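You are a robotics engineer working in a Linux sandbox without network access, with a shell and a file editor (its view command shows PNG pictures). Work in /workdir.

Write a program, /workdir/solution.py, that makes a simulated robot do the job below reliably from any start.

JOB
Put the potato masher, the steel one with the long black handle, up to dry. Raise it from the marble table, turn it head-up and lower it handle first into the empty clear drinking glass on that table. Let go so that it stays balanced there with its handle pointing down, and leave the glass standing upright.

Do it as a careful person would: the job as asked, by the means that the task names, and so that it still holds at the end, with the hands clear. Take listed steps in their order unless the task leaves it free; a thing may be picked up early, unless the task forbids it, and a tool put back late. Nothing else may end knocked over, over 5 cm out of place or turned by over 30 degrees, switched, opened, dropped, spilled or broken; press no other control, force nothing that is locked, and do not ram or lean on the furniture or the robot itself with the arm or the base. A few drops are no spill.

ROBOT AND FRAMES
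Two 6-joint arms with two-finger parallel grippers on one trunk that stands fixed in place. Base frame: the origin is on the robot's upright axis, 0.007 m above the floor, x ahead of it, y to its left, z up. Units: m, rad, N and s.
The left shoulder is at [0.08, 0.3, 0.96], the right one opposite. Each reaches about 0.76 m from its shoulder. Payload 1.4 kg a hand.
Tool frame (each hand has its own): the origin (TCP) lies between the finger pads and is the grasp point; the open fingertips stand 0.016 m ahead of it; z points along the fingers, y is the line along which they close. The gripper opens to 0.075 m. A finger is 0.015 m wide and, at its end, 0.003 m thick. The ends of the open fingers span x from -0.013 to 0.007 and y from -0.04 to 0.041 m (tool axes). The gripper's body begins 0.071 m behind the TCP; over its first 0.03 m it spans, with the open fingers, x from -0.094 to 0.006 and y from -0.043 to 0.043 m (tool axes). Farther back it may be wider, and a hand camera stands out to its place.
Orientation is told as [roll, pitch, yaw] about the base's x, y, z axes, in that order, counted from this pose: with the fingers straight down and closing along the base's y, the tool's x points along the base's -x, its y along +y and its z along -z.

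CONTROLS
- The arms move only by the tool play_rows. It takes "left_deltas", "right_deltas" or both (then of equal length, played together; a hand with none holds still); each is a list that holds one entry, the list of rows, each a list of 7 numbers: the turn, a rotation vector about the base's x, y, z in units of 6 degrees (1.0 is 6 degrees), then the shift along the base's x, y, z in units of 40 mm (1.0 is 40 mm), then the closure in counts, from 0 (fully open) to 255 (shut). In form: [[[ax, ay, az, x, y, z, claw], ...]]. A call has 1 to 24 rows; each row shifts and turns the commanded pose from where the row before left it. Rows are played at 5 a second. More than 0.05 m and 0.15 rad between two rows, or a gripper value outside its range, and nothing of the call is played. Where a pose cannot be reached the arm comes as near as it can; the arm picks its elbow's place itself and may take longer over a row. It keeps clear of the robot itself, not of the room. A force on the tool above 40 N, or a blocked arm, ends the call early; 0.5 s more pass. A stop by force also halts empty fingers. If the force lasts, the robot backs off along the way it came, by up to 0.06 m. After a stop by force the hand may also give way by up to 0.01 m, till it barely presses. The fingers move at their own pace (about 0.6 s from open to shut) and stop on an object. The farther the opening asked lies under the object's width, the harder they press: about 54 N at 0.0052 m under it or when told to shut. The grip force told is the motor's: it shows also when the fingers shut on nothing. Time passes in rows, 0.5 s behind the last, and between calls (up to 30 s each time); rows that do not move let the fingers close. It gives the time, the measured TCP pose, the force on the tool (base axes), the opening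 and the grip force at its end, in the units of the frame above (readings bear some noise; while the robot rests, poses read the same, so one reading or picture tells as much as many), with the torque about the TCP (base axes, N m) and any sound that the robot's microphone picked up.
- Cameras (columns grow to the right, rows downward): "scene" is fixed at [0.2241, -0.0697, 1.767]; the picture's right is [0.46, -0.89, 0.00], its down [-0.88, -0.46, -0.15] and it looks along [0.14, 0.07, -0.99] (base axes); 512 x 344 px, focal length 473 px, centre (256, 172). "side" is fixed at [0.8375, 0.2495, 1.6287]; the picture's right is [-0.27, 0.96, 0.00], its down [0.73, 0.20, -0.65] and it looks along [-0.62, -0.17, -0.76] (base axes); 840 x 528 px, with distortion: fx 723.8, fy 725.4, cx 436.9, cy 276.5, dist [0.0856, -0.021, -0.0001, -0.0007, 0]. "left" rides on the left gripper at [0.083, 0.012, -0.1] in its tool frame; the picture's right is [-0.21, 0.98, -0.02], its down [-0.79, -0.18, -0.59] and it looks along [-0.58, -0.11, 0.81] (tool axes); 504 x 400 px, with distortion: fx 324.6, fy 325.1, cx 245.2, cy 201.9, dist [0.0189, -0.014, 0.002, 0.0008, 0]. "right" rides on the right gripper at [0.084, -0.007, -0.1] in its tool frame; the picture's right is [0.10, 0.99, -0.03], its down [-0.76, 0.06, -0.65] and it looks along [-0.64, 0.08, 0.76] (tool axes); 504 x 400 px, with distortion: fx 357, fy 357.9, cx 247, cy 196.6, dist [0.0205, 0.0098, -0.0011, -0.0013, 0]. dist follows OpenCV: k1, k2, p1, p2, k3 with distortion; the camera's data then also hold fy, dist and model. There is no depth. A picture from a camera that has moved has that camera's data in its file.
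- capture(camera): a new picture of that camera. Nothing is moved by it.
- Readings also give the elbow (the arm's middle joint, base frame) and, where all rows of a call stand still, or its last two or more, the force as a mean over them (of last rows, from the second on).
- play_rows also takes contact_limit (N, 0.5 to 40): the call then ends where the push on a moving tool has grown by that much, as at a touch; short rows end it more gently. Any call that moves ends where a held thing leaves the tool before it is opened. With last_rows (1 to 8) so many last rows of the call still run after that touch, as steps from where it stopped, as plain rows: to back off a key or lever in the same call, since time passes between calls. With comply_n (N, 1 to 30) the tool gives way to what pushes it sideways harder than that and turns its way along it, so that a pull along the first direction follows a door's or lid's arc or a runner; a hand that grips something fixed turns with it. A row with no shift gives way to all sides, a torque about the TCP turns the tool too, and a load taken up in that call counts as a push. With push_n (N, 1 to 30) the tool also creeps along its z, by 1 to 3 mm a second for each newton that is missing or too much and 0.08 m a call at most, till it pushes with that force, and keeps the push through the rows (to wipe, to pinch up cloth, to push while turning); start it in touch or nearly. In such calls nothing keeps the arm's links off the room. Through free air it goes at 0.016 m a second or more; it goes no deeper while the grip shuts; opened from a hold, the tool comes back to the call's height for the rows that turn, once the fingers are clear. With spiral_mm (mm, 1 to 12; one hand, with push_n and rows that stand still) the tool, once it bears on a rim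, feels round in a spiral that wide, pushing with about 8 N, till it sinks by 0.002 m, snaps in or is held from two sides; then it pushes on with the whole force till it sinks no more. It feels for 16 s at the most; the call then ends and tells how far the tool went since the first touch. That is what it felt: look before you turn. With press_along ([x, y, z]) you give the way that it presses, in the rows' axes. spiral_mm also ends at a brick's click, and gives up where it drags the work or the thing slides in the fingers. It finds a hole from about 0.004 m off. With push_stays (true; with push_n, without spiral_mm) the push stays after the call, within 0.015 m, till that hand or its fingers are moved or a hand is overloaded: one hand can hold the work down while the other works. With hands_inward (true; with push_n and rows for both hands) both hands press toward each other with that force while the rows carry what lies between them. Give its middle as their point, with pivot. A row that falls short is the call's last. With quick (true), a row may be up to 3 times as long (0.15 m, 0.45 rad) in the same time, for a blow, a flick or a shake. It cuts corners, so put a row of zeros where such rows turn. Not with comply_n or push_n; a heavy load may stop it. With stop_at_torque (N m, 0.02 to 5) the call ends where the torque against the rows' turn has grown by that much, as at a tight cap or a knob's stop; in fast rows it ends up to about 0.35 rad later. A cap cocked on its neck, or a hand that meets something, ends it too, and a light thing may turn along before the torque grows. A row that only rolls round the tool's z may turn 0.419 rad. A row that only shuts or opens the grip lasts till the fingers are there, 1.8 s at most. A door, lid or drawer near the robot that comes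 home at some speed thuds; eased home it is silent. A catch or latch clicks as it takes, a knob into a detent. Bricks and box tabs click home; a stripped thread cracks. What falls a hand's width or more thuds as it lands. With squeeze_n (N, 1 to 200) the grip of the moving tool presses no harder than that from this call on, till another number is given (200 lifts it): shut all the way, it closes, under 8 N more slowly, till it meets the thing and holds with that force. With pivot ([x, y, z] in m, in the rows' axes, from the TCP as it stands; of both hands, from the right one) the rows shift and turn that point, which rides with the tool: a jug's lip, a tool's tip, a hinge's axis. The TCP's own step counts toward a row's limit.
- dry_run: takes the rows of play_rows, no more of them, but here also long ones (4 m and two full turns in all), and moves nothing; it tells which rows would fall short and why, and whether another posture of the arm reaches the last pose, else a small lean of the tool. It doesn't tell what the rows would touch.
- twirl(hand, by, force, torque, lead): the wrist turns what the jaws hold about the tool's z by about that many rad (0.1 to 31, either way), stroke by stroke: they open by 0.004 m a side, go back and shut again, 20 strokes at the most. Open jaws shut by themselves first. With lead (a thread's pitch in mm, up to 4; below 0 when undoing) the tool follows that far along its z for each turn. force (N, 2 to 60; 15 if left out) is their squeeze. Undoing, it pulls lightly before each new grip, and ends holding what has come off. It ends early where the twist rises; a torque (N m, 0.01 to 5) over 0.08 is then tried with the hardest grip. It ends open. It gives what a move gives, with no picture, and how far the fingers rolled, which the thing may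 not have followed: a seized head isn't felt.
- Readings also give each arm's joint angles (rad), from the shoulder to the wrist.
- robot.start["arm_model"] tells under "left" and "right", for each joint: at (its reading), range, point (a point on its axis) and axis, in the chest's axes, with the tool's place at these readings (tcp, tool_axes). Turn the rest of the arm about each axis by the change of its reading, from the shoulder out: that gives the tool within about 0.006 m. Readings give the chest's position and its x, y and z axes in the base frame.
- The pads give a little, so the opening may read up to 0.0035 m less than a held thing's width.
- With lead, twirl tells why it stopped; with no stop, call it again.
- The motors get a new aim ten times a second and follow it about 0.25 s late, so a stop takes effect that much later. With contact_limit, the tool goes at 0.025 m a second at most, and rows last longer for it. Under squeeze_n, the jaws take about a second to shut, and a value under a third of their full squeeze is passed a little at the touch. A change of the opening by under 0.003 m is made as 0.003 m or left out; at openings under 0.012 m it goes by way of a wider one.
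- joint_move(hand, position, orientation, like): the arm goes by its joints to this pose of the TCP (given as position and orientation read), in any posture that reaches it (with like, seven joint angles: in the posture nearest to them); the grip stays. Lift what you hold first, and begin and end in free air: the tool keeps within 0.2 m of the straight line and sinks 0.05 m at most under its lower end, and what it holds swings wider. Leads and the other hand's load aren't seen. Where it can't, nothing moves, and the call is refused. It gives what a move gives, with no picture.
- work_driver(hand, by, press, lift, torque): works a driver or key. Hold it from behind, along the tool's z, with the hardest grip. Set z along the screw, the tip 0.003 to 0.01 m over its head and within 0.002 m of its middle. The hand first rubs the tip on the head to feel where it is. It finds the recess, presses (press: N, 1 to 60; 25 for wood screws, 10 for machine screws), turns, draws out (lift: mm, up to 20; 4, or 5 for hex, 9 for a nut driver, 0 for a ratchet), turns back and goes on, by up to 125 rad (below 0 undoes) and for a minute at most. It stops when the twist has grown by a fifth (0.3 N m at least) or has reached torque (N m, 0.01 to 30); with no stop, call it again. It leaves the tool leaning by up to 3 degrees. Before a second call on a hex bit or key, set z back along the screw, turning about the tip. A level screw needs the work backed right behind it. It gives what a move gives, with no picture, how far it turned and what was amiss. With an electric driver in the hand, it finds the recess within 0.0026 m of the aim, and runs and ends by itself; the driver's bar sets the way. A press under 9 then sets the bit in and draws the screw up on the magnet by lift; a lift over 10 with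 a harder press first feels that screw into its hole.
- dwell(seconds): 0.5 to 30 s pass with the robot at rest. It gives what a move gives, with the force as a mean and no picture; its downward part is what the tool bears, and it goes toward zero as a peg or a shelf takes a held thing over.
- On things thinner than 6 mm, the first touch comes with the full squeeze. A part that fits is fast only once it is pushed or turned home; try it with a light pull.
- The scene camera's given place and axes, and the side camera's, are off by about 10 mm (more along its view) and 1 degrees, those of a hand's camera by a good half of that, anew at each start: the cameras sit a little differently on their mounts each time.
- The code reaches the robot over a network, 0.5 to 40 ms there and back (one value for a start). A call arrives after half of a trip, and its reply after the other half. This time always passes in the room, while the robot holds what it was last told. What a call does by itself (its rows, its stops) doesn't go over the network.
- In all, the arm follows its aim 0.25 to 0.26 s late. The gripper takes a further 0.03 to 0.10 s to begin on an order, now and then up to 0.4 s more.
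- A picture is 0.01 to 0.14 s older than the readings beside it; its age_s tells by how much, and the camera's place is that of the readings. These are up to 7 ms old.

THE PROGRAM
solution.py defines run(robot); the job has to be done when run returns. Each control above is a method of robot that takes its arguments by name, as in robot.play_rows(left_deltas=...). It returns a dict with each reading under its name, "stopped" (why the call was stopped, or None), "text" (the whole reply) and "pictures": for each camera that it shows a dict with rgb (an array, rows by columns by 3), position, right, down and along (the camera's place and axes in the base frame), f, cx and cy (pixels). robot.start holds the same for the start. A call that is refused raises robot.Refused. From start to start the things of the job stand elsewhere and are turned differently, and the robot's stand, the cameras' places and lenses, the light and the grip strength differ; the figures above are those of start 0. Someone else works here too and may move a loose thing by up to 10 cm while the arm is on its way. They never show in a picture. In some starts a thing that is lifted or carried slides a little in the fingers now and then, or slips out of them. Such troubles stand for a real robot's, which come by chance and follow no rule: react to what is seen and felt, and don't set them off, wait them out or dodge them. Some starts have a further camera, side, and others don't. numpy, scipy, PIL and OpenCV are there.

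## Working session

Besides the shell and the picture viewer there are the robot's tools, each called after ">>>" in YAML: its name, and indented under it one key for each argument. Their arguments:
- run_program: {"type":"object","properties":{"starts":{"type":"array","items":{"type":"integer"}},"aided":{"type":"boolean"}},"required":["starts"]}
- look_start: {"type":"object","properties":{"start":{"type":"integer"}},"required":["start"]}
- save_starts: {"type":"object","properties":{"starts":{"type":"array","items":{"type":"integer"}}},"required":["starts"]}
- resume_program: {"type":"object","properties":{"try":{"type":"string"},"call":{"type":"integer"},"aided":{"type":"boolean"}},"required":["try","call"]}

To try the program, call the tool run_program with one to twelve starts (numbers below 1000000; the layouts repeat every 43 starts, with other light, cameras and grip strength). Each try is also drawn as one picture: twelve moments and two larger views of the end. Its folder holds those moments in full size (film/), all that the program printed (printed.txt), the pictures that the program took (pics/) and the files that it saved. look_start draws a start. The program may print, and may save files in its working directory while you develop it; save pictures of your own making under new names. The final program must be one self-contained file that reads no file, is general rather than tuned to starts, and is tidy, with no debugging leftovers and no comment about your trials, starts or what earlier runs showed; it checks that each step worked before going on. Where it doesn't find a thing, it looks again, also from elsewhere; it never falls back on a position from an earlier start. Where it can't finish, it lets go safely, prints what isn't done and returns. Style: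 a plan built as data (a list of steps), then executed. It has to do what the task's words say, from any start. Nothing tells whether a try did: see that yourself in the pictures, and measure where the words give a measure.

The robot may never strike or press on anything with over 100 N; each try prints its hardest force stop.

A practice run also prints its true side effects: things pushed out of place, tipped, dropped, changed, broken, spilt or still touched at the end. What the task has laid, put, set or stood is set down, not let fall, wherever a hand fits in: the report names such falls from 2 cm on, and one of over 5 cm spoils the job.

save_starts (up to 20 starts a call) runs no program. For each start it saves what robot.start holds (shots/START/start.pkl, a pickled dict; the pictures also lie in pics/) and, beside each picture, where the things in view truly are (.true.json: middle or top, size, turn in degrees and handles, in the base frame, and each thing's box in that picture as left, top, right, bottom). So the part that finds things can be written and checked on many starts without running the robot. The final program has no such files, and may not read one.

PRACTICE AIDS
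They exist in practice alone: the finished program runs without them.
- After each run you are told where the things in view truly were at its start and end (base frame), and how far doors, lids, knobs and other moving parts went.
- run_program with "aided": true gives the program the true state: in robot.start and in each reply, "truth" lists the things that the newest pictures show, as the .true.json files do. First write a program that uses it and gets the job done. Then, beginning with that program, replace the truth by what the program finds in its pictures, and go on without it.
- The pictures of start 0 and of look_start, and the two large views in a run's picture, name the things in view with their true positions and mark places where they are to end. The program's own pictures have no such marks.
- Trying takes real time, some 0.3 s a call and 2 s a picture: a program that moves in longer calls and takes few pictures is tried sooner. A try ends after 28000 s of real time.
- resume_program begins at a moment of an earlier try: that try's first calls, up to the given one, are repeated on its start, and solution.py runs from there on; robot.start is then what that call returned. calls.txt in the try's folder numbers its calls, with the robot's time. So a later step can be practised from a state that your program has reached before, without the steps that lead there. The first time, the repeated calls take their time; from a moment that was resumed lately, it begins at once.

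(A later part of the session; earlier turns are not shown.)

```bash
cd /workdir && cat cam.py && cat exp/v1.py && cat exp/e2.py && cat exp/e3.py && cat exp/e4.py
```

```text
import numpy as np, cv2
class Cam:
    def __init__(s,pic):
        s.rgb=pic['rgb']; s.pos=np.array(pic['position'],float)
        u,_,v=np.linalg.svd(np.array([pic['right'],pic['down'],pic['along']],float)); s.R=u@v
        s.f=np.array([pic['f'],pic.get('fy',pic['f'])]); s.c=np.array([pic['cx'],pic['cy']]); s.d=np.array(pic.get('dist',np.zeros(5)),float)
    def project(s,P):
        q=(np.asarray(P)-s.pos)@s.R.T; z=np.maximum(q[...,2],1e-3); x=q[...,0]/z; y=q[...,1]/z
        r2=np.minimum(x*x+y*y,2); k1,k2,p1,p2,k3=s.d; k=1+r2*(k1+r2*(k2+r2*k3))
        return np.stack([x*k+2*p1*x*y+p2*(r2+2*x*x),y*k+p1*(r2+2*y*y)+2*p2*x*y],-1)*s.f+s.c-0.5
    def ray(s,uv):
        K=np.array([[s.f[0],0,s.c[0]-.5],[0,s.f[1],s.c[1]-.5],[0,0,1]])
        n=cv2.undistortPoints(np.asarray(uv,float).reshape(-1,1,2),K,s.d).reshape(-1,2)
        return np.c_[n,np.ones(len(n))]@s.R
    def hit(s,uv,z):
        r=s.ray(uv); return s.pos+r*((z-s.pos[2])/r[:,2])[:,None]
    def warp(s,P):
        uv=s.project(P).astype(np.float32); return cv2.remap(s.rgb,uv[...,0],uv[...,1],cv2.INTER_CUBIC)
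import pickle,json,sys,time,numpy as np,cv2
sys.path.insert(0,'exp'); sys.path.insert(0,'.')
from cam import Cam
from base import rot,rad,X,Y,Z
def field(rgb,sig=0.8,rho=0.7,k=2.0):
    L=np.log(rgb.astype(np.float32)+12)
    lum=L.mean(2); ch=[cv2.GaussianBlur(lum,(0,0),sig),cv2.GaussianBlur(L[...,1]-L[...,0],(0,0),sig*1.5)*1.5]
    J=0
    for c in ch:
        gx=cv2.Sobel(c,cv2.CV_32F,1,0)/8; gy=cv2.Sobel(c,cv2.CV_32F,0,1)/8
        J=J+np.dstack([gx*gx-gy*gy,2*gx*gy,gx*gx+gy*gy])
    J=cv2.GaussianBlur(J,(0,0),rho)
    noise=np.percentile(J[...,2][lum>np.median(lum)],35)
    return J[...,:2]/(J[...,2:]+noise*k*k),noise
def sample(im,uv):
    sh=uv.shape[:-1]; uv=uv.reshape(-1,sh[-1],2).astype(np.float32)
    return np.concatenate([cv2.remap(im,uv[k:k+30000],None,cv2.INTER_LINEAR) for k in range(0,len(uv),30000)]).reshape(sh+im.shape[2:])
RT,RB,H=.035,.029,.105
def glass_outline(cam,base,RT=RT,RB=RB,H=H):
    d=cam.pos-base; az=np.arctan2(d[:,1],d[:,0])[:,None]; dist=np.hypot(d[:,0],d[:,1])[:,None]
    reye=RB+(RT-RB)*d[:,2:]/H
    half=np.arccos(np.clip(reye/dist,-1,1))
    a=[az+np.linspace(0,2*np.pi,32,endpoint=False),az+half+np.zeros(8),az-half+np.zeros(8),az+np.linspace(-1,1,10)*np.maximum(half,.0)]
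    h=np.r_[np.ones(32),np.linspace(.1,.9,8),np.linspace(.1,.9,8),np.full(10,.07)]
    a=np.concatenate(a,1); r=RB+(RT-RB)*h; c,s=np.cos(a),np.sin(a)
    P=base[:,None]+np.stack([r*c,r*s,H*h+0*c],-1)
    side=np.r_[np.zeros(32),np.ones(16),np.zeros(10)][:,None]
    T=side*np.stack([(RT-RB)/H*c,(RT-RB)/H*s,1+0*c],-1)+(1-side)*np.stack([-s,c,0*c],-1)
    return P,T
def score(cam,F,P,T):
    u=cam.project(P); t=cam.project(P+T*1e-3)-u; n2=(t*t).sum(-1)+1e-12
    f=sample(F,u)
    return (f[...,0]*(t[...,1]**2-t[...,0]**2)-f[...,1]*2*t[...,0]*t[...,1])/n2
if __name__=='__main__':
  name=sys.argv[1]
  for i in range(33):
    d=pickle.load(open(f'shots/{i}/start.pkl','rb')); cam=Cam(d['pictures'][name])
    g=[t for t in json.load(open(f'shots/{i}/pics/000_scene.true.json'))['things'] if t['name']=='juice glass'][0]
    t0=time.time(); F,noise=field(cam.rgb)
    x,y=np.meshgrid(np.arange(.25,.9,.003),np.arange(-.5,.5,.003)); B=np.stack([x.ravel(),y.ravel(),x.ravel()*0+.76],1)
    S=score(cam,F,*glass_outline(cam,B)).mean(1).reshape(x.shape)
    k=S.argmax(); e=B[k,:2]-g['centre'][:2]
    far=np.hypot(x-g['centre'][0],y-g['centre'][1])>.06
    print(i,'best %.2f true %.2f other %.2f'%(S.max(),S[~far].max(),S[far].max()),(e*1e3).round(),'noise %.4f'%noise**.5,'%.1fs'%(time.time()-t0))
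def mframe(m):
    c=np.array(m['centre']); a=c-np.array(m['handles'][0]); return c,a/np.linalg.norm(a)
def GP(tau,sign):
    z=rot(X,tau)@-Z; y=sign*X
    return np.array([np.cross(y,z),y,z]).T
def look2(start,hand,target,dist,elev,az,row=110):
    c=start['pictures'][hand]; p=np.array(start[hand+'_position']); R=R_of(start[hand+'_orientation'])
    Rc=R.T@np.array([c['right'],c['down'],c['along']]).T@rot(X,np.arctan((c['cy']-row)/c['f'])); pc=R.T@(c['position']-p)
    along=np.array([np.cos(elev)*np.cos(az),np.cos(elev)*np.sin(az),-np.sin(elev)])
    best=None
    for roll in rad(np.arange(0,360,10)):
        r=np.cross(along,Z); r/=np.linalg.norm(r); r=rot(along,roll)@r
        Rt=np.array([r,np.cross(along,r),along]).T@Rc.T
        u,_,v=np.linalg.svd(Rt); Rt=u@v
        pt=target-along*dist-Rt@pc
        m=min(ik(hand,pt,Rt)[1],.3)-.05*abs(roll-np.pi)
        if best is None or m>best[0]: best=(m,pt,Rt)
    return best
def run(robot):
    b=Bot(robot)
    try:
        m=thing(robot.start,'potato masher'); g=thing(robot.start,'juice glass'); zt=g['foot_top_z'][0]
        M=rot(Z,rad(m['yaw']))@rot(Y,-rad(4)); pg=np.array(m['centre'])+M@[.128,0,0.003]
        gc=np.array([*g['centre'][:2],zt]); opts=[]
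        for h in SIDE:
            az=np.arctan2(gc[1]-.3*SIDE[h],gc[0]-.06)
            for sign in(1,-1):
                for tau in rad(np.arange(-30,31,10)):
                    Gm=GP(tau,sign); R=M@Gm
                    Rp=rot(Z,az+tau)@rot(Y,-np.pi/2)@Gm
                    Rp=rot(Z,az-np.arctan2(Rp[1,2],Rp[0,2]))@Rp
                    mm=min(ik(h,pg,R)[1],ik(h,pg-.1*R[:,2],R)[1],ik(h,gc+[0,0,.36],Rp)[1],ik(h,gc+[0,0,.23],Rp)[1])
                    opts.append((min(mm,.25)-.1*abs(tau),h,sign,tau,R,Rp,az))
        sc,h,sign,tau,R,Rp,az=max(opts,key=lambda o:o[0]); print(sc,h,sign,tau)
        o_=[k for k in SIDE if k!=h][0]
        b.line(h,b.cmd[h][0]+[0,0,.07],tag='up')
        b.joint(h,pg-.12*R[:,2],R,tag='hover'); b.cap(h)
        b.line(h,pg-.05*R[:,2],tag='low'); b.cap(h)
        b.line(h,pg,step=.01,tag='down',contact_limit=8); b.cap(h)
        b.grip(h,255,3); b.cap(h)
        out=b.line(h,b.cmd[h][0]+[0,0,.06],step=.015,tag='lift'); o=b.cap(h); print(thing(o,'potato masher'))
        if out['stopped']: return
        out=b.line(h,b.cmd[h][0]+[0,0,.16],step=.02,tag='lift')
        if out['stopped']: return
        rd=np.array([np.cos(az),np.sin(az),0])
        out=b.joint(h,gc+[0,0,.36]-.08*rd,Rp,tag='upright'); o=b.cap(h); print(thing(o,'potato masher'))
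        if out['stopped']: return
        out=b.line(h,gc+[0,0,.36],step=.02,tag='over'); o=b.cap('scene'); print(thing(o,'potato masher'))
        if out['stopped']: return
        az2=np.arctan2(gc[1]-.3*SIDE[o_],gc[0]-.06)
        b.line(o_,b.cmd[o_][0]+[0,0,.07],tag='up')
        for da,el in((15,40),(-15,40)):
            mm,pl,Rl=look2(robot.start,o_,gc+[0,0,.11],.33,rad(el),az2-SIDE[o_]*rad(da+10)); print(mm,pl)
            b.joint(o_,pl,Rl,tag='look'); o=b.cap(o_); mt=thing(o,'potato masher'); print(mt)
        def butt(o):
            c,a=mframe(thing(o,'potato masher')); p,Rr=b.pose(h); print('axis',a,'read',Rr[:,1]*sign,'butt-glass',c-.097*a-gc,'tcp est err',c+.128*a-p); return c-.097*a
        e=gc-butt(o); e[2]=0
        b.line(h,b.cmd[h][0]+e+[0,0,-.06],step=.01,tag='in',contact_limit=8); o=b.cap(o_); e=gc-butt(o); e[2]=0
        out=b.line(h,b.cmd[h][0]+e+[0,0,-.09],step=.005,tag='in',contact_limit=5); o=b.cap(o_); butt(o); b.cap('side'); b.cap(h); b.cap('scene')
        b.grip(h,100,3); o=b.cap(o_); print(thing(o,'potato masher'),thing(o,'juice glass'))
        b.line(h,b.cmd[h][0]-.10*Rp[:,2],step=.01,tag='back'); b.call('dwell',seconds=2); o=b.cap(o_); print(thing(o,'potato masher'),thing(o,'juice glass'));b.cap('side'); b.cap('scene'); b.cap(h)
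    finally: b.save()
def mframe(m):
    c=np.array(m['centre']); a=c-np.array(m['handles'][0]); return c,a/np.linalg.norm(a)
def GP(tau,sign):
    z=rot(X,tau)@-Z; y=sign*X
    return np.array([np.cross(y,z),y,z]).T
def axis_of(m):
    return rot(Z,rad(m['yaw']))@rot(Y,-rad(m['tilt']))@X
def run(robot):
    b=Bot(robot)
    try:
        m=thing(robot.start,'potato masher'); g=thing(robot.start,'juice glass'); zt=g['foot_top_z'][0]
        mode=MODES[round(m['centre'][0]*1000)]; print('mode',mode)
        M=rot(Z,rad(m['yaw']))@rot(Y,-rad(4)); pg=np.array(m['centre'])+M@[.128,0,0.003]
        gc=np.array([*g['centre'][:2],zt]); opts=[]
        for h in SIDE:
            az=np.arctan2(gc[1]-.3*SIDE[h],gc[0]-.06)
            for sign in(1,-1):
                for tau in rad(np.arange(-30,31,10)):
                    Gm=GP(tau,sign); R=M@Gm
                    Rp=rot(Z,az+tau)@rot(Y,-np.pi/2)@Gm
                    Rp=rot(Z,az-np.arctan2(Rp[1,2],Rp[0,2]))@Rp
                    mm=min(ik(h,pg,R)[1],ik(h,pg-.1*R[:,2],R)[1],ik(h,gc+[0,0,.42],Rp)[1],ik(h,gc+[0,0,.23],Rp)[1])
                    opts.append((min(mm,.25)-.1*abs(tau),h,sign,tau,R,Rp,az))
        sc,h,sign,tau,R,Rp,az=max(opts,key=lambda o:o[0]); print(sc,h,sign,tau)
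        b.line(h,b.cmd[h][0]+[0,0,.07],tag='up')
        b.joint(h,pg-.12*R[:,2],R,tag='hover')
        assert thing(b.cap(h),'potato masher')['centre']==m['centre']
        b.line(h,pg-.05*R[:,2],tag='low')
        b.line(h,pg-[0,0,.004],step=.01,tag='down',contact_limit=8)
        b.grip(h,255,3)
        out=b.line(h,b.cmd[h][0]+[0,0,.13],step=.02,tag='lift')
        if out['stopped'] or b.last[h+'_width']<.001: return
        rd=np.array([np.cos(az),np.sin(az),0]); sd=np.cross(Z,rd)
        out=b.joint(h,gc+[0,0,.45]-.10*rd,Rp,tag='upright')
        if out['stopped']: return
        def state(tag):
            o=b.cap('scene',tag); m=thing(o,'potato masher'); g=thing(o,'juice glass'); c,a=mframe(m)
            if abs(m['tilt']-90)<10: 
                t=rad(90-m['tilt']); 
            a2=axis_of(m); a2[:2]*=np.sign(a2[:2]@a[:2]+1e-9); a2=a2 if a2[2]<.99 else a; bt=c-.129*a2-np.array([*g['centre'][:2],zt]); p,Rr=b.pose(h)
            F=np.array([rd,sd,Z])
            print('  ',tag,'axis',F@a2,'lean %.1f'%np.degrees(np.arccos(a2[2])),'butt',F@bt*1e3,'tcp err',F@(c+.128*a2-p)*1e3,'glass',g['centre'],g['tilt']); return bt,a2
        def servo(tb,ta,tag,**kw):
            assert b.last[h+'_width']>.001
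            bt,a=state(tag); p,Rr=b.cmd[h]; ax=np.cross(a,ta); dR=Rot.from_rotvec(ax).as_matrix()
            butt=p-.257*a
            d=tb-bt; n=int(max(np.linalg.norm(d)/.008,np.linalg.norm(ax)/.03))+1
            return b.follow(h,[(butt+d*t+Rot.from_rotvec(ax*t).as_matrix()@(p-butt),Rot.from_rotvec(ax*t).as_matrix()@Rr) for t in np.arange(1,n+1)/n],tag,**kw)
        servo(np.array([0,0,.15]),Z,'over')
        servo(np.array([0,0,.125]),Z,'over')
        servo(np.array([0,0,.06]),Z,'in')
        lean,laz,off=mode; ld=rot(Z,rad(laz))@rd
        ta=np.cos(rad(lean))*Z+np.sin(rad(lean))*ld
        servo(np.array([0,0,.025])-off*ld,Z,'in')
        servo(np.array([0,0,.02])-off*ld,ta,'lean')
        servo(np.array([0,0,.0])-off*ld,ta,'touch',contact_limit=4)
        state('down')
        b.grip(h,0,1); b.call('dwell',seconds=1); state('open')
        zz=b.cmd[h][1][:,2]
        b.line(h,b.cmd[h][0]-.04*zz,step=.005,tag='back'); state('back')
        b.line(h,b.cmd[h][0]-.08*zz,step=.008,tag='back'); state('back')
        b.call('dwell',seconds=5); state('end'); b.cap('side')
    finally: b.save()
MODES={409:(0,0,0),482:(14,0,.0),468:(6,0,-.012),525:(20,0,.012),453:(20,90,.012),435:(14,90,.0),439:(20,0,.012),515:(20,0,.012),360:(6,0,-.012)}
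def run(robot):
    b=Bot(robot)
    try:
        h='left'
        b.line(h,b.cmd[h][0]+[0,0,.07],tag='up')
        for claw in (0,255):
            b.grip(h,claw,1)
            for rho,beta in((0,0),(90,0),(-90,0),(0,70)):
                R=rot(Z,-.45)@rot(Y,rad(beta))@rot(X,rad(rho))@RZ
                W=np.array([.42,.125,1.15])
                b.joint(h,W+R@[.044,0,.1662],R); b.cap('scene'); b.cap('side')
    finally: b.save()
```

```bash
cd /workdir && cat montage.py mont.py survey.py reach.py; cat shots/0/pics/000_scene.true.json | head -150; python montage.py scene tmp/m0.png 0 1 2 3 4 5 6 7 8 9 10 11
```

```text
import sys,pickle,numpy as np,cv2
cam=sys.argv[1]; ids=[int(a) for a in sys.argv[3:]]; out=sys.argv[2]
ims=[]
for i in ids:
    d=pickle.load(open(f'shots/{i}/start.pkl','rb'))
    im=np.ascontiguousarray(d['pictures'][cam]['rgb'][:,:,::-1])
    if cam=='side': im=cv2.resize(im,(630,396),interpolation=cv2.INTER_AREA)
    cv2.putText(im,str(i),(5,20),0,0.7,(0,0,255),2); ims.append(im)
while len(ims)%3: ims.append(np.zeros_like(ims[0]))
cv2.imwrite(out,np.vstack([np.hstack(ims[k:k+3]) for k in range(0,len(ims),3)]))
import sys,cv2,numpy as np,os
out=sys.argv[1]; n=int(sys.argv[2]); ims=[]
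for f in sys.argv[3:]:
    im=cv2.imread(f); s=min(504/im.shape[1],400/im.shape[0]); im=cv2.resize(im,None,fx=s,fy=s,interpolation=cv2.INTER_AREA)
    c=np.zeros((400,504,3),np.uint8); c[:im.shape[0],:im.shape[1]]=im[:400,:504]; cv2.putText(c,os.path.basename(f)[:-4],(5,20),0,0.6,(0,0,255),2); ims.append(c)
while len(ims)%n: ims.append(np.zeros_like(ims[0]))
cv2.imwrite(out,np.vstack([np.hstack(ims[k:k+n]) for k in range(0,len(ims),n)]))
import json,pickle,glob,os,numpy as np
ids=sorted(int(os.path.basename(p)) for p in glob.glob('shots/*'))
for i in ids:
    d=pickle.load(open(f'shots/{i}/start.pkl','rb'))
    t=json.load(open(f'shots/{i}/pics/000_scene.true.json'))['things']
    print(i,list(d['pictures']),d['left_position'],d['right_position'],d['pictures']['scene']['position'],d['pictures']['scene']['rgb'].shape,d['pictures']['scene']['f'])
    for x in t:
        print('    ',x['name'],x['centre'],x.get('size'),x.get('yaw'),x.get('tilt'),x.get('foot_top_z'),x.get('handles'),x.get('box'))
import numpy as np, json, pickle
from kin import *
RZ=np.array([[0,0,1],[0,1,0],[-1,0,0.]])
L1=0.264; L2=np.hypot(.245,.06); A2=np.arctan2(.06,.245)
def ik(side,p,R):
    """p (...,3), R(...,3,3) -> joints (psi,q2,q3,q4,gamma,rho), margin"""
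    W=p-R@np.array([0.044,0,0.1662])
    dx=W[...,0]-0.06; dy=W[...,1]-0.3*side
    psi=np.arctan2(dy,dx); r=np.hypot(dx,dy)
    c,s=np.cos(psi)[...,None],np.sin(psi)[...,None]
    M=R@RZ.T
    m0=c*M[...,0,:]+s*M[...,1,:]; m1=-s*M[...,0,:]+c*M[...,1,:]; m2=M[...,2,:]
    gam=np.arcsin(np.clip(m1[...,0],-1,1)); beta=np.arctan2(-m2[...,0],m0[...,0]); rho=np.arctan2(-m1[...,2],m1[...,1])
    u=r-0.074*np.cos(beta)-0.02; v=W[...,2]+0.074*np.sin(beta)-0.96
    D=np.hypot(u,v); Dc=np.clip(D,0.05,L1+L2-1e-6)
    a=np.arccos(np.clip((L1**2+Dc**2-L2**2)/(2*L1*Dc),-1,1))
    q2=np.pi/2-(np.arctan2(v,u)+a)
    e=np.arccos(np.clip((L1**2+L2**2-Dc**2)/(2*L1*L2),-1,1))
    q3=np.pi-e+A2
    q4=beta-q2-(q3-np.pi/2)
    marg=np.minimum.reduce([(L1+L2-D)*10,1.536-np.abs(q4),1.536-np.abs(gam),2.059-np.abs(rho),2.059-q2,q2+1.536,3.054-q3])
    return np.stack([psi,q2,q3,q4,gam,rho],-1),marg
if __name__=='__main__':
    np.set_printoptions(precision=3,suppress=True,linewidth=200)
    d=pickle.load(open('shots/3/start.pkl','rb'))
    for h,s in(('left',1),('right',-1)):
        a=Arm(d,h); q=[.3,.7,0,1.2,.5,1.9,.6]; p,R=a.fk(q); print(ik(s,p,R))
    def G(phi,roll,flip):
        # tool axes in masher frame (x = towards head, z = up when lying)
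        Rm=rot([1,0,0],roll)@rot([0,1,0],phi)@np.diag([1.,-1,-1])
        return Rm@rot([0,0,1],np.pi*flip)
    for i in range(33):
        T={x['name']:x for x in json.load(open(f'shots/{i}/pics/000_scene.true.json'))['things']}
        m=T['potato masher']; g=T['juice glass']; zt=g['foot_top_z'][0]
        yaw=np.radians(m['yaw']); M=rot([0,0,1],yaw)@rot([0,1,0],-np.radians(4))
        pg=np.array(m['centre'])+M@np.array([-0.005,0,0])
        out=[]
        for side in(1,-1):
          for flip in (0,1):
            ok=[];okp=[];okg=[]
            for ph in range(-60,61,10):
                best=-9;
                for roll in(0,-10,10,-20,20):
                    Gm=G(np.radians(ph),np.radians(roll),flip)
                    mg=min(ik(side,pg+np.array([0,0,dz]),M@Gm)[1] for dz in(0,0.08))
                    if mg>0.1: best=roll;break
                Gm=G(np.radians(ph),0,flip)
                az=np.radians(np.arange(0,360,5.))
                U=Rot.from_euler('z',az).as_matrix()@rot([0,1,0],-np.pi/2)
                mp=np.minimum(*[ik(side,np.array([g['centre'][0],g['centre'][1],zt+dz])+0*U[:,0],U@Gm)[1] for dz in(0.135,0.26)]).max()
                if best!=-9: okg.append((ph,best) if best else ph)
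                if mp>0.1: okp.append(ph)
            print(i,'L' if side>0 else 'R',flip,'pick',okg,'place',(okp[0],okp[-1]) if okp else None)
{"time_s": 0.0, "things": [{"name": "potato masher", "centre": [0.409, 0.219, 0.765], "size": [0.259, 0.08, 0.04], "yaw": -93.0, "tilt": 4, "foot_top_z": [0.737, 0.793], "handles": [[0.41, 0.252, 0.763]], "box": [135, 91, 233, 159]}, {"name": "juice glass", "centre": [0.416, -0.058, 0.805], "size": [0.072, 0.068, 0.105], "yaw": -179.0, "tilt": 0, "foot_top_z": [0.753, 0.858], "box": [271, 143, 307, 182]}, {"name": "ladle", "centre": [0.398, 0.489, 0.796], "size": [0.309, 0.082, 0.087], "yaw": -162.0, "tilt": 0, "foot_top_z": [0.753, 0.84], "handles": [[0.452, 0.505, 0.77]], "box": [26, 51, 74, 125]}, {"name": "paper napkin", "centre": [0.111, 0.6, 0.753], "corners": [[0.125, 0.488, 0.753], [0.223, 0.614, 0.753], [0.097, 0.712, 0.754], [-0.001, 0.586, 0.753]], "top_z": 0.754, "own_corners": [[0.097, 0.712, 0.754], [-0.001, 0.586, 0.753], [0.125, 0.488, 0.753], [0.223, 0.614, 0.753]], "lies_open": 1.0}]}
```

View /workdir/tmp/m0.png

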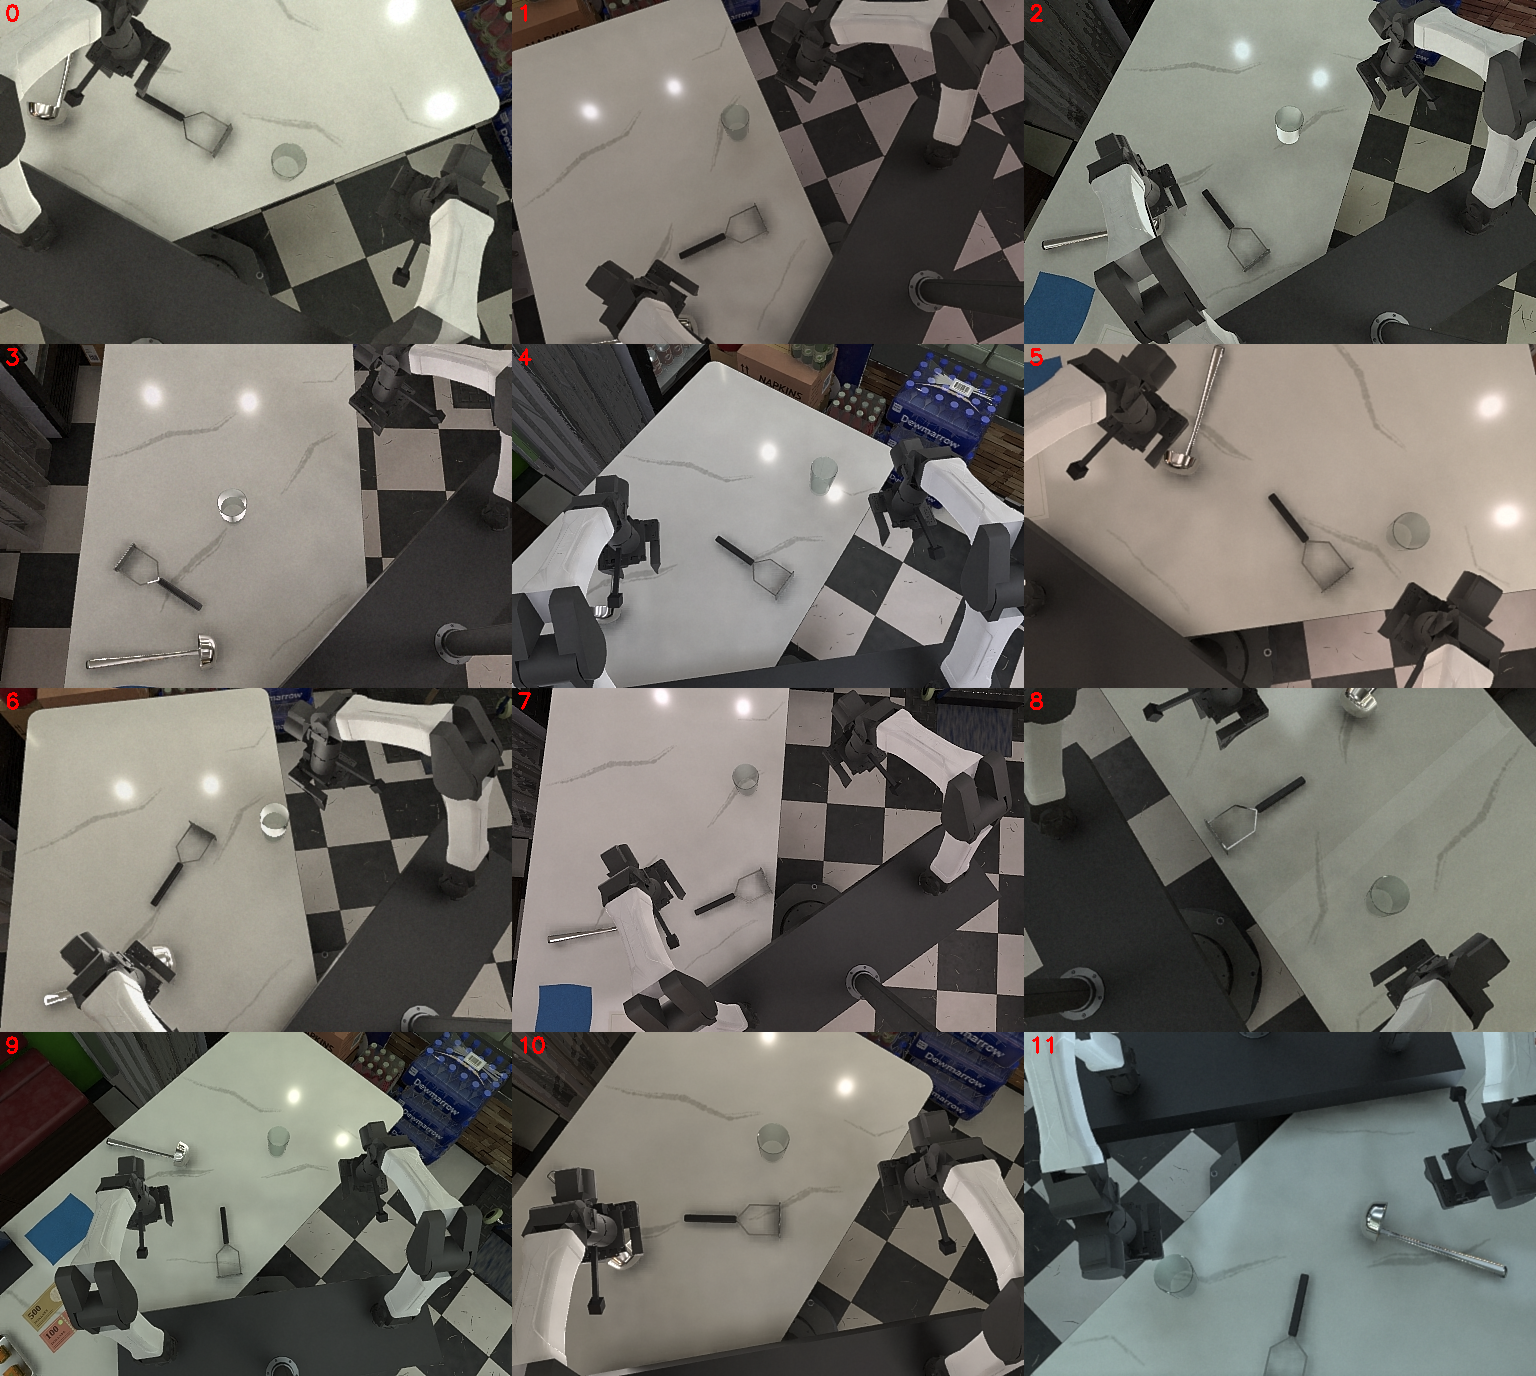

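```bash
cd /workdir && python montage.py scene tmp/m1.png 12 13 14 15 16 17 18 19 20 21 22 23; python montage.py scene tmp/m2.png 24 25 26 27 28 29 30 31 32; python - <<'E'
import json,pickle,numpy as np
for i in range(33):
    T={x['name']:x for x in json.load(open(f'shots/{i}/pics/000_scene.true.json'))['things']}
    d=pickle.load(open(f'shots/{i}/start.pkl','rb'))
    m=T['potato masher'];g=T['juice glass'];l=T.get('ladle')
    print(i,m['centre'],m['yaw'],g['centre'][:2],g['foot_top_z'][0],l and (l['centre'][:2],l['yaw']),d['left_position'],d['left_orientation'][2],[k for k in T if k not in('potato masher','juice glass','ladle')])
E
```

```text
0 [0.409, 0.219, 0.765] -93.0 [0.416, -0.058] 0.753 ([0.398, 0.489], -162.0) [0.3962, 0.2992, 0.8847] -0.01 ['paper napkin']
1 [0.435, 0.141, 0.77] -125.0 [0.539, -0.138] 0.758 ([0.475, 0.433], -141.0) [0.3965, 0.2998, 0.893] -0.009 ['paper napkin', 'wiping cloth']
2 [0.36, 0.192, 0.775] -172.0 [0.485, -0.061] 0.762 ([0.478, 0.466], -107.0) [0.3978, 0.3033, 0.8852] 0.0 ['paper napkin', 'wiping cloth']
3 [0.514, 0.352, 0.763] 11.0 [0.531, 0.11] 0.75 ([0.416, 0.492], -129.0) [0.2156, 0.617, 0.8838] 0.004 ['paper napkin', 'banknote', 'wiping cloth', 'banknote checker', 'baklava piece', 'pager base station call key', 'baklava tray', 'pager base station 4 key', 'pager base station stop key']
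4 [0.439, 0.064, 0.767] -134.0 [0.629, -0.173] 0.755 ([0.464, 0.406], 176.0) [0.3971, 0.3029, 0.8848] 0.0 []
5 [0.468, -0.026, 0.762] -107.0 [0.582, -0.201] 0.75 ([0.556, 0.302], -159.0) [0.3968, 0.2999, 0.8853] -0.01 ['paper napkin', 'wiping cloth']
6 [0.595, 0.07, 0.778] -81.0 [0.476, -0.173] 0.766 ([0.524, 0.351], -122.0) [0.3936, 0.297, 0.8918] -0.009 ['paper napkin']
7 [0.333, 0.179, 0.766] -100.0 [0.571, -0.057] 0.754 ([0.457, 0.518], -116.0) [0.3977, 0.2996, 0.8854] -0.009 ['paper napkin']
8 [0.427, 0.152, 0.769] -176.0 [0.507, -0.146] 0.757 ([0.829, 0.28], -160.0) [0.3972, 0.298, 0.8856] -0.009 ['paper napkin']
9 [0.357, 0.111, 0.777] 179.0 [0.635, -0.103] 0.765 ([0.692, 0.341], -112.0) [0.3967, 0.2979, 0.8849] -0.009 ['paper napkin', 'wiping cloth', 'banknote']
10 [0.453, 0.088, 0.766] -101.0 [0.6, -0.05] 0.754 ([0.507, 0.391], -143.0) [0.3971, 0.2987, 0.8853] -0.007 ['paper napkin', 'wiping cloth']
11 [0.614, -0.035, 0.776] -24.0 [0.499, -0.238] 0.764 ([0.516, 0.27], -122.0) [0.3967, 0.303, 0.8857] 0.001 ['paper napkin']
12 [0.658, -0.047, 0.763] -104.0 [0.543, 0.041] 0.751 None [0.3931, 0.3004, 0.889] -0.008 []
13 [0.653, 0.264, 0.776] 72.0 [0.637, 0.031] 0.764 ([0.501, 0.451], -114.0) [0.3967, 0.3, 0.8857] -0.003 ['paper napkin', 'wiping cloth']
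14 [0.682, 0.002, 0.779] -157.0 [0.461, -0.02] 0.767 None [0.3921, 0.3029, 0.8893] 0.0 []
15 [0.482, 0.162, 0.771] -157.0 [0.499, -0.031] 0.759 ([0.46, 0.466], 177.0) [0.3972, 0.2986, 0.885] -0.007 ['paper napkin', 'wiping cloth']
16 [0.596, 0.018, 0.762] -31.0 [0.461, -0.119] 0.75 ([0.553, 0.331], 164.0) [0.3973, 0.3031, 0.8844] 0.002 ['paper napkin']
17 [0.48, -0.122, 0.77] 156.0 [0.691, 0.137] 0.758 ([0.334, -0.32], 55.0) [0.3978, 0.2979, 0.8849] -0.007 []
18 [0.566, 0.074, 0.764] 134.0 [0.719, -0.103] 0.752 None [0.3982, 0.299, 0.885] -0.011 []
19 [0.44, 0.167, 0.779] 23.0 [0.452, -0.051] 0.767 ([0.372, 0.379], -96.0) [0.3967, 0.3008, 0.8855] 0.002 ['paper napkin', 'wiping cloth']
20 [0.682, 0.092, 0.767] -37.0 [0.583, -0.045] 0.755 ([0.538, 0.425], -88.0) [0.3967, 0.2992, 0.8848] -0.011 ['paper napkin', 'wiping cloth']
21 [0.44, -0.18, 0.774] -130.0 [0.718, 0.1] 0.762 ([0.449, -0.423], -30.0) [0.3976, 0.2978, 0.885] -0.011 ['wiping cloth']
22 [0.515, 0.202, 0.763] -53.0 [0.681, -0.055] 0.751 ([0.466, 0.448], 180.0) [0.3973, 0.3007, 0.8853] 0.0 ['paper napkin']
23 [0.525, 0.142, 0.78] -85.0 [0.47, -0.136] 0.768 ([0.763, 0.381], 159.0) [0.3985, 0.299, 0.8857] -0.012 []
24 [0.643, 0.353, 0.779] 10.0 [0.598, -0.113] 0.767 ([0.532, 0.47], -143.0) [0.2835, 0.5801, 0.8876] 0.002 ['wiping cloth', 'paper napkin', 'banknote', 'banknote checker']
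25 [0.663, 0.088, 0.765] 32.0 [0.534, -0.25] 0.753 ([0.603, 0.334], -140.0) [0.3962, 0.3031, 0.8842] 0.0 ['paper napkin', 'wiping cloth']
26 [0.752, 0.202, 0.771] -1.0 [0.563, 0.031] 0.758 ([0.458, 0.443], -106.0) [0.3975, 0.2979, 0.8851] -0.009 ['paper napkin', 'wiping cloth']
27 [0.468, 0.135, 0.765] 143.0 [0.582, -0.16] 0.753 ([0.735, 0.283], 139.0) [0.3966, 0.3008, 0.8856] -0.007 ['paper napkin']
28 [0.435, -0.086, 0.768] 89.0 [0.703, 0.071] 0.756 ([0.379, -0.444], 4.0) [0.3975, 0.2978, 0.8849] -0.011 []
29 [0.621, 0.124, 0.766] 48.0 [0.511, -0.206] 0.754 ([0.541, 0.218], -131.0) [0.3963, 0.3013, 0.8849] 0.002 ['paper napkin', 'wiping cloth', 'banknote']
30 [0.455, 0.159, 0.775] 128.0 [0.52, -0.16] 0.763 ([0.801, 0.216], 160.0) [0.3965, 0.2993, 0.8855] -0.01 ['paper napkin']
31 [0.563, 0.062, 0.766] 77.0 [0.634, -0.131] 0.754 ([0.587, 0.326], -176.0) [0.3973, 0.3029, 0.8855] 0.0 ['paper napkin', 'wiping cloth']
32 [0.447, 0.13, 0.776] 177.0 [0.695, -0.13] 0.764 ([0.62, 0.45], -105.0) [0.3974, 0.2977, 0.8854] -0.01 ['paper napkin', 'banknote', 'wiping cloth']
```

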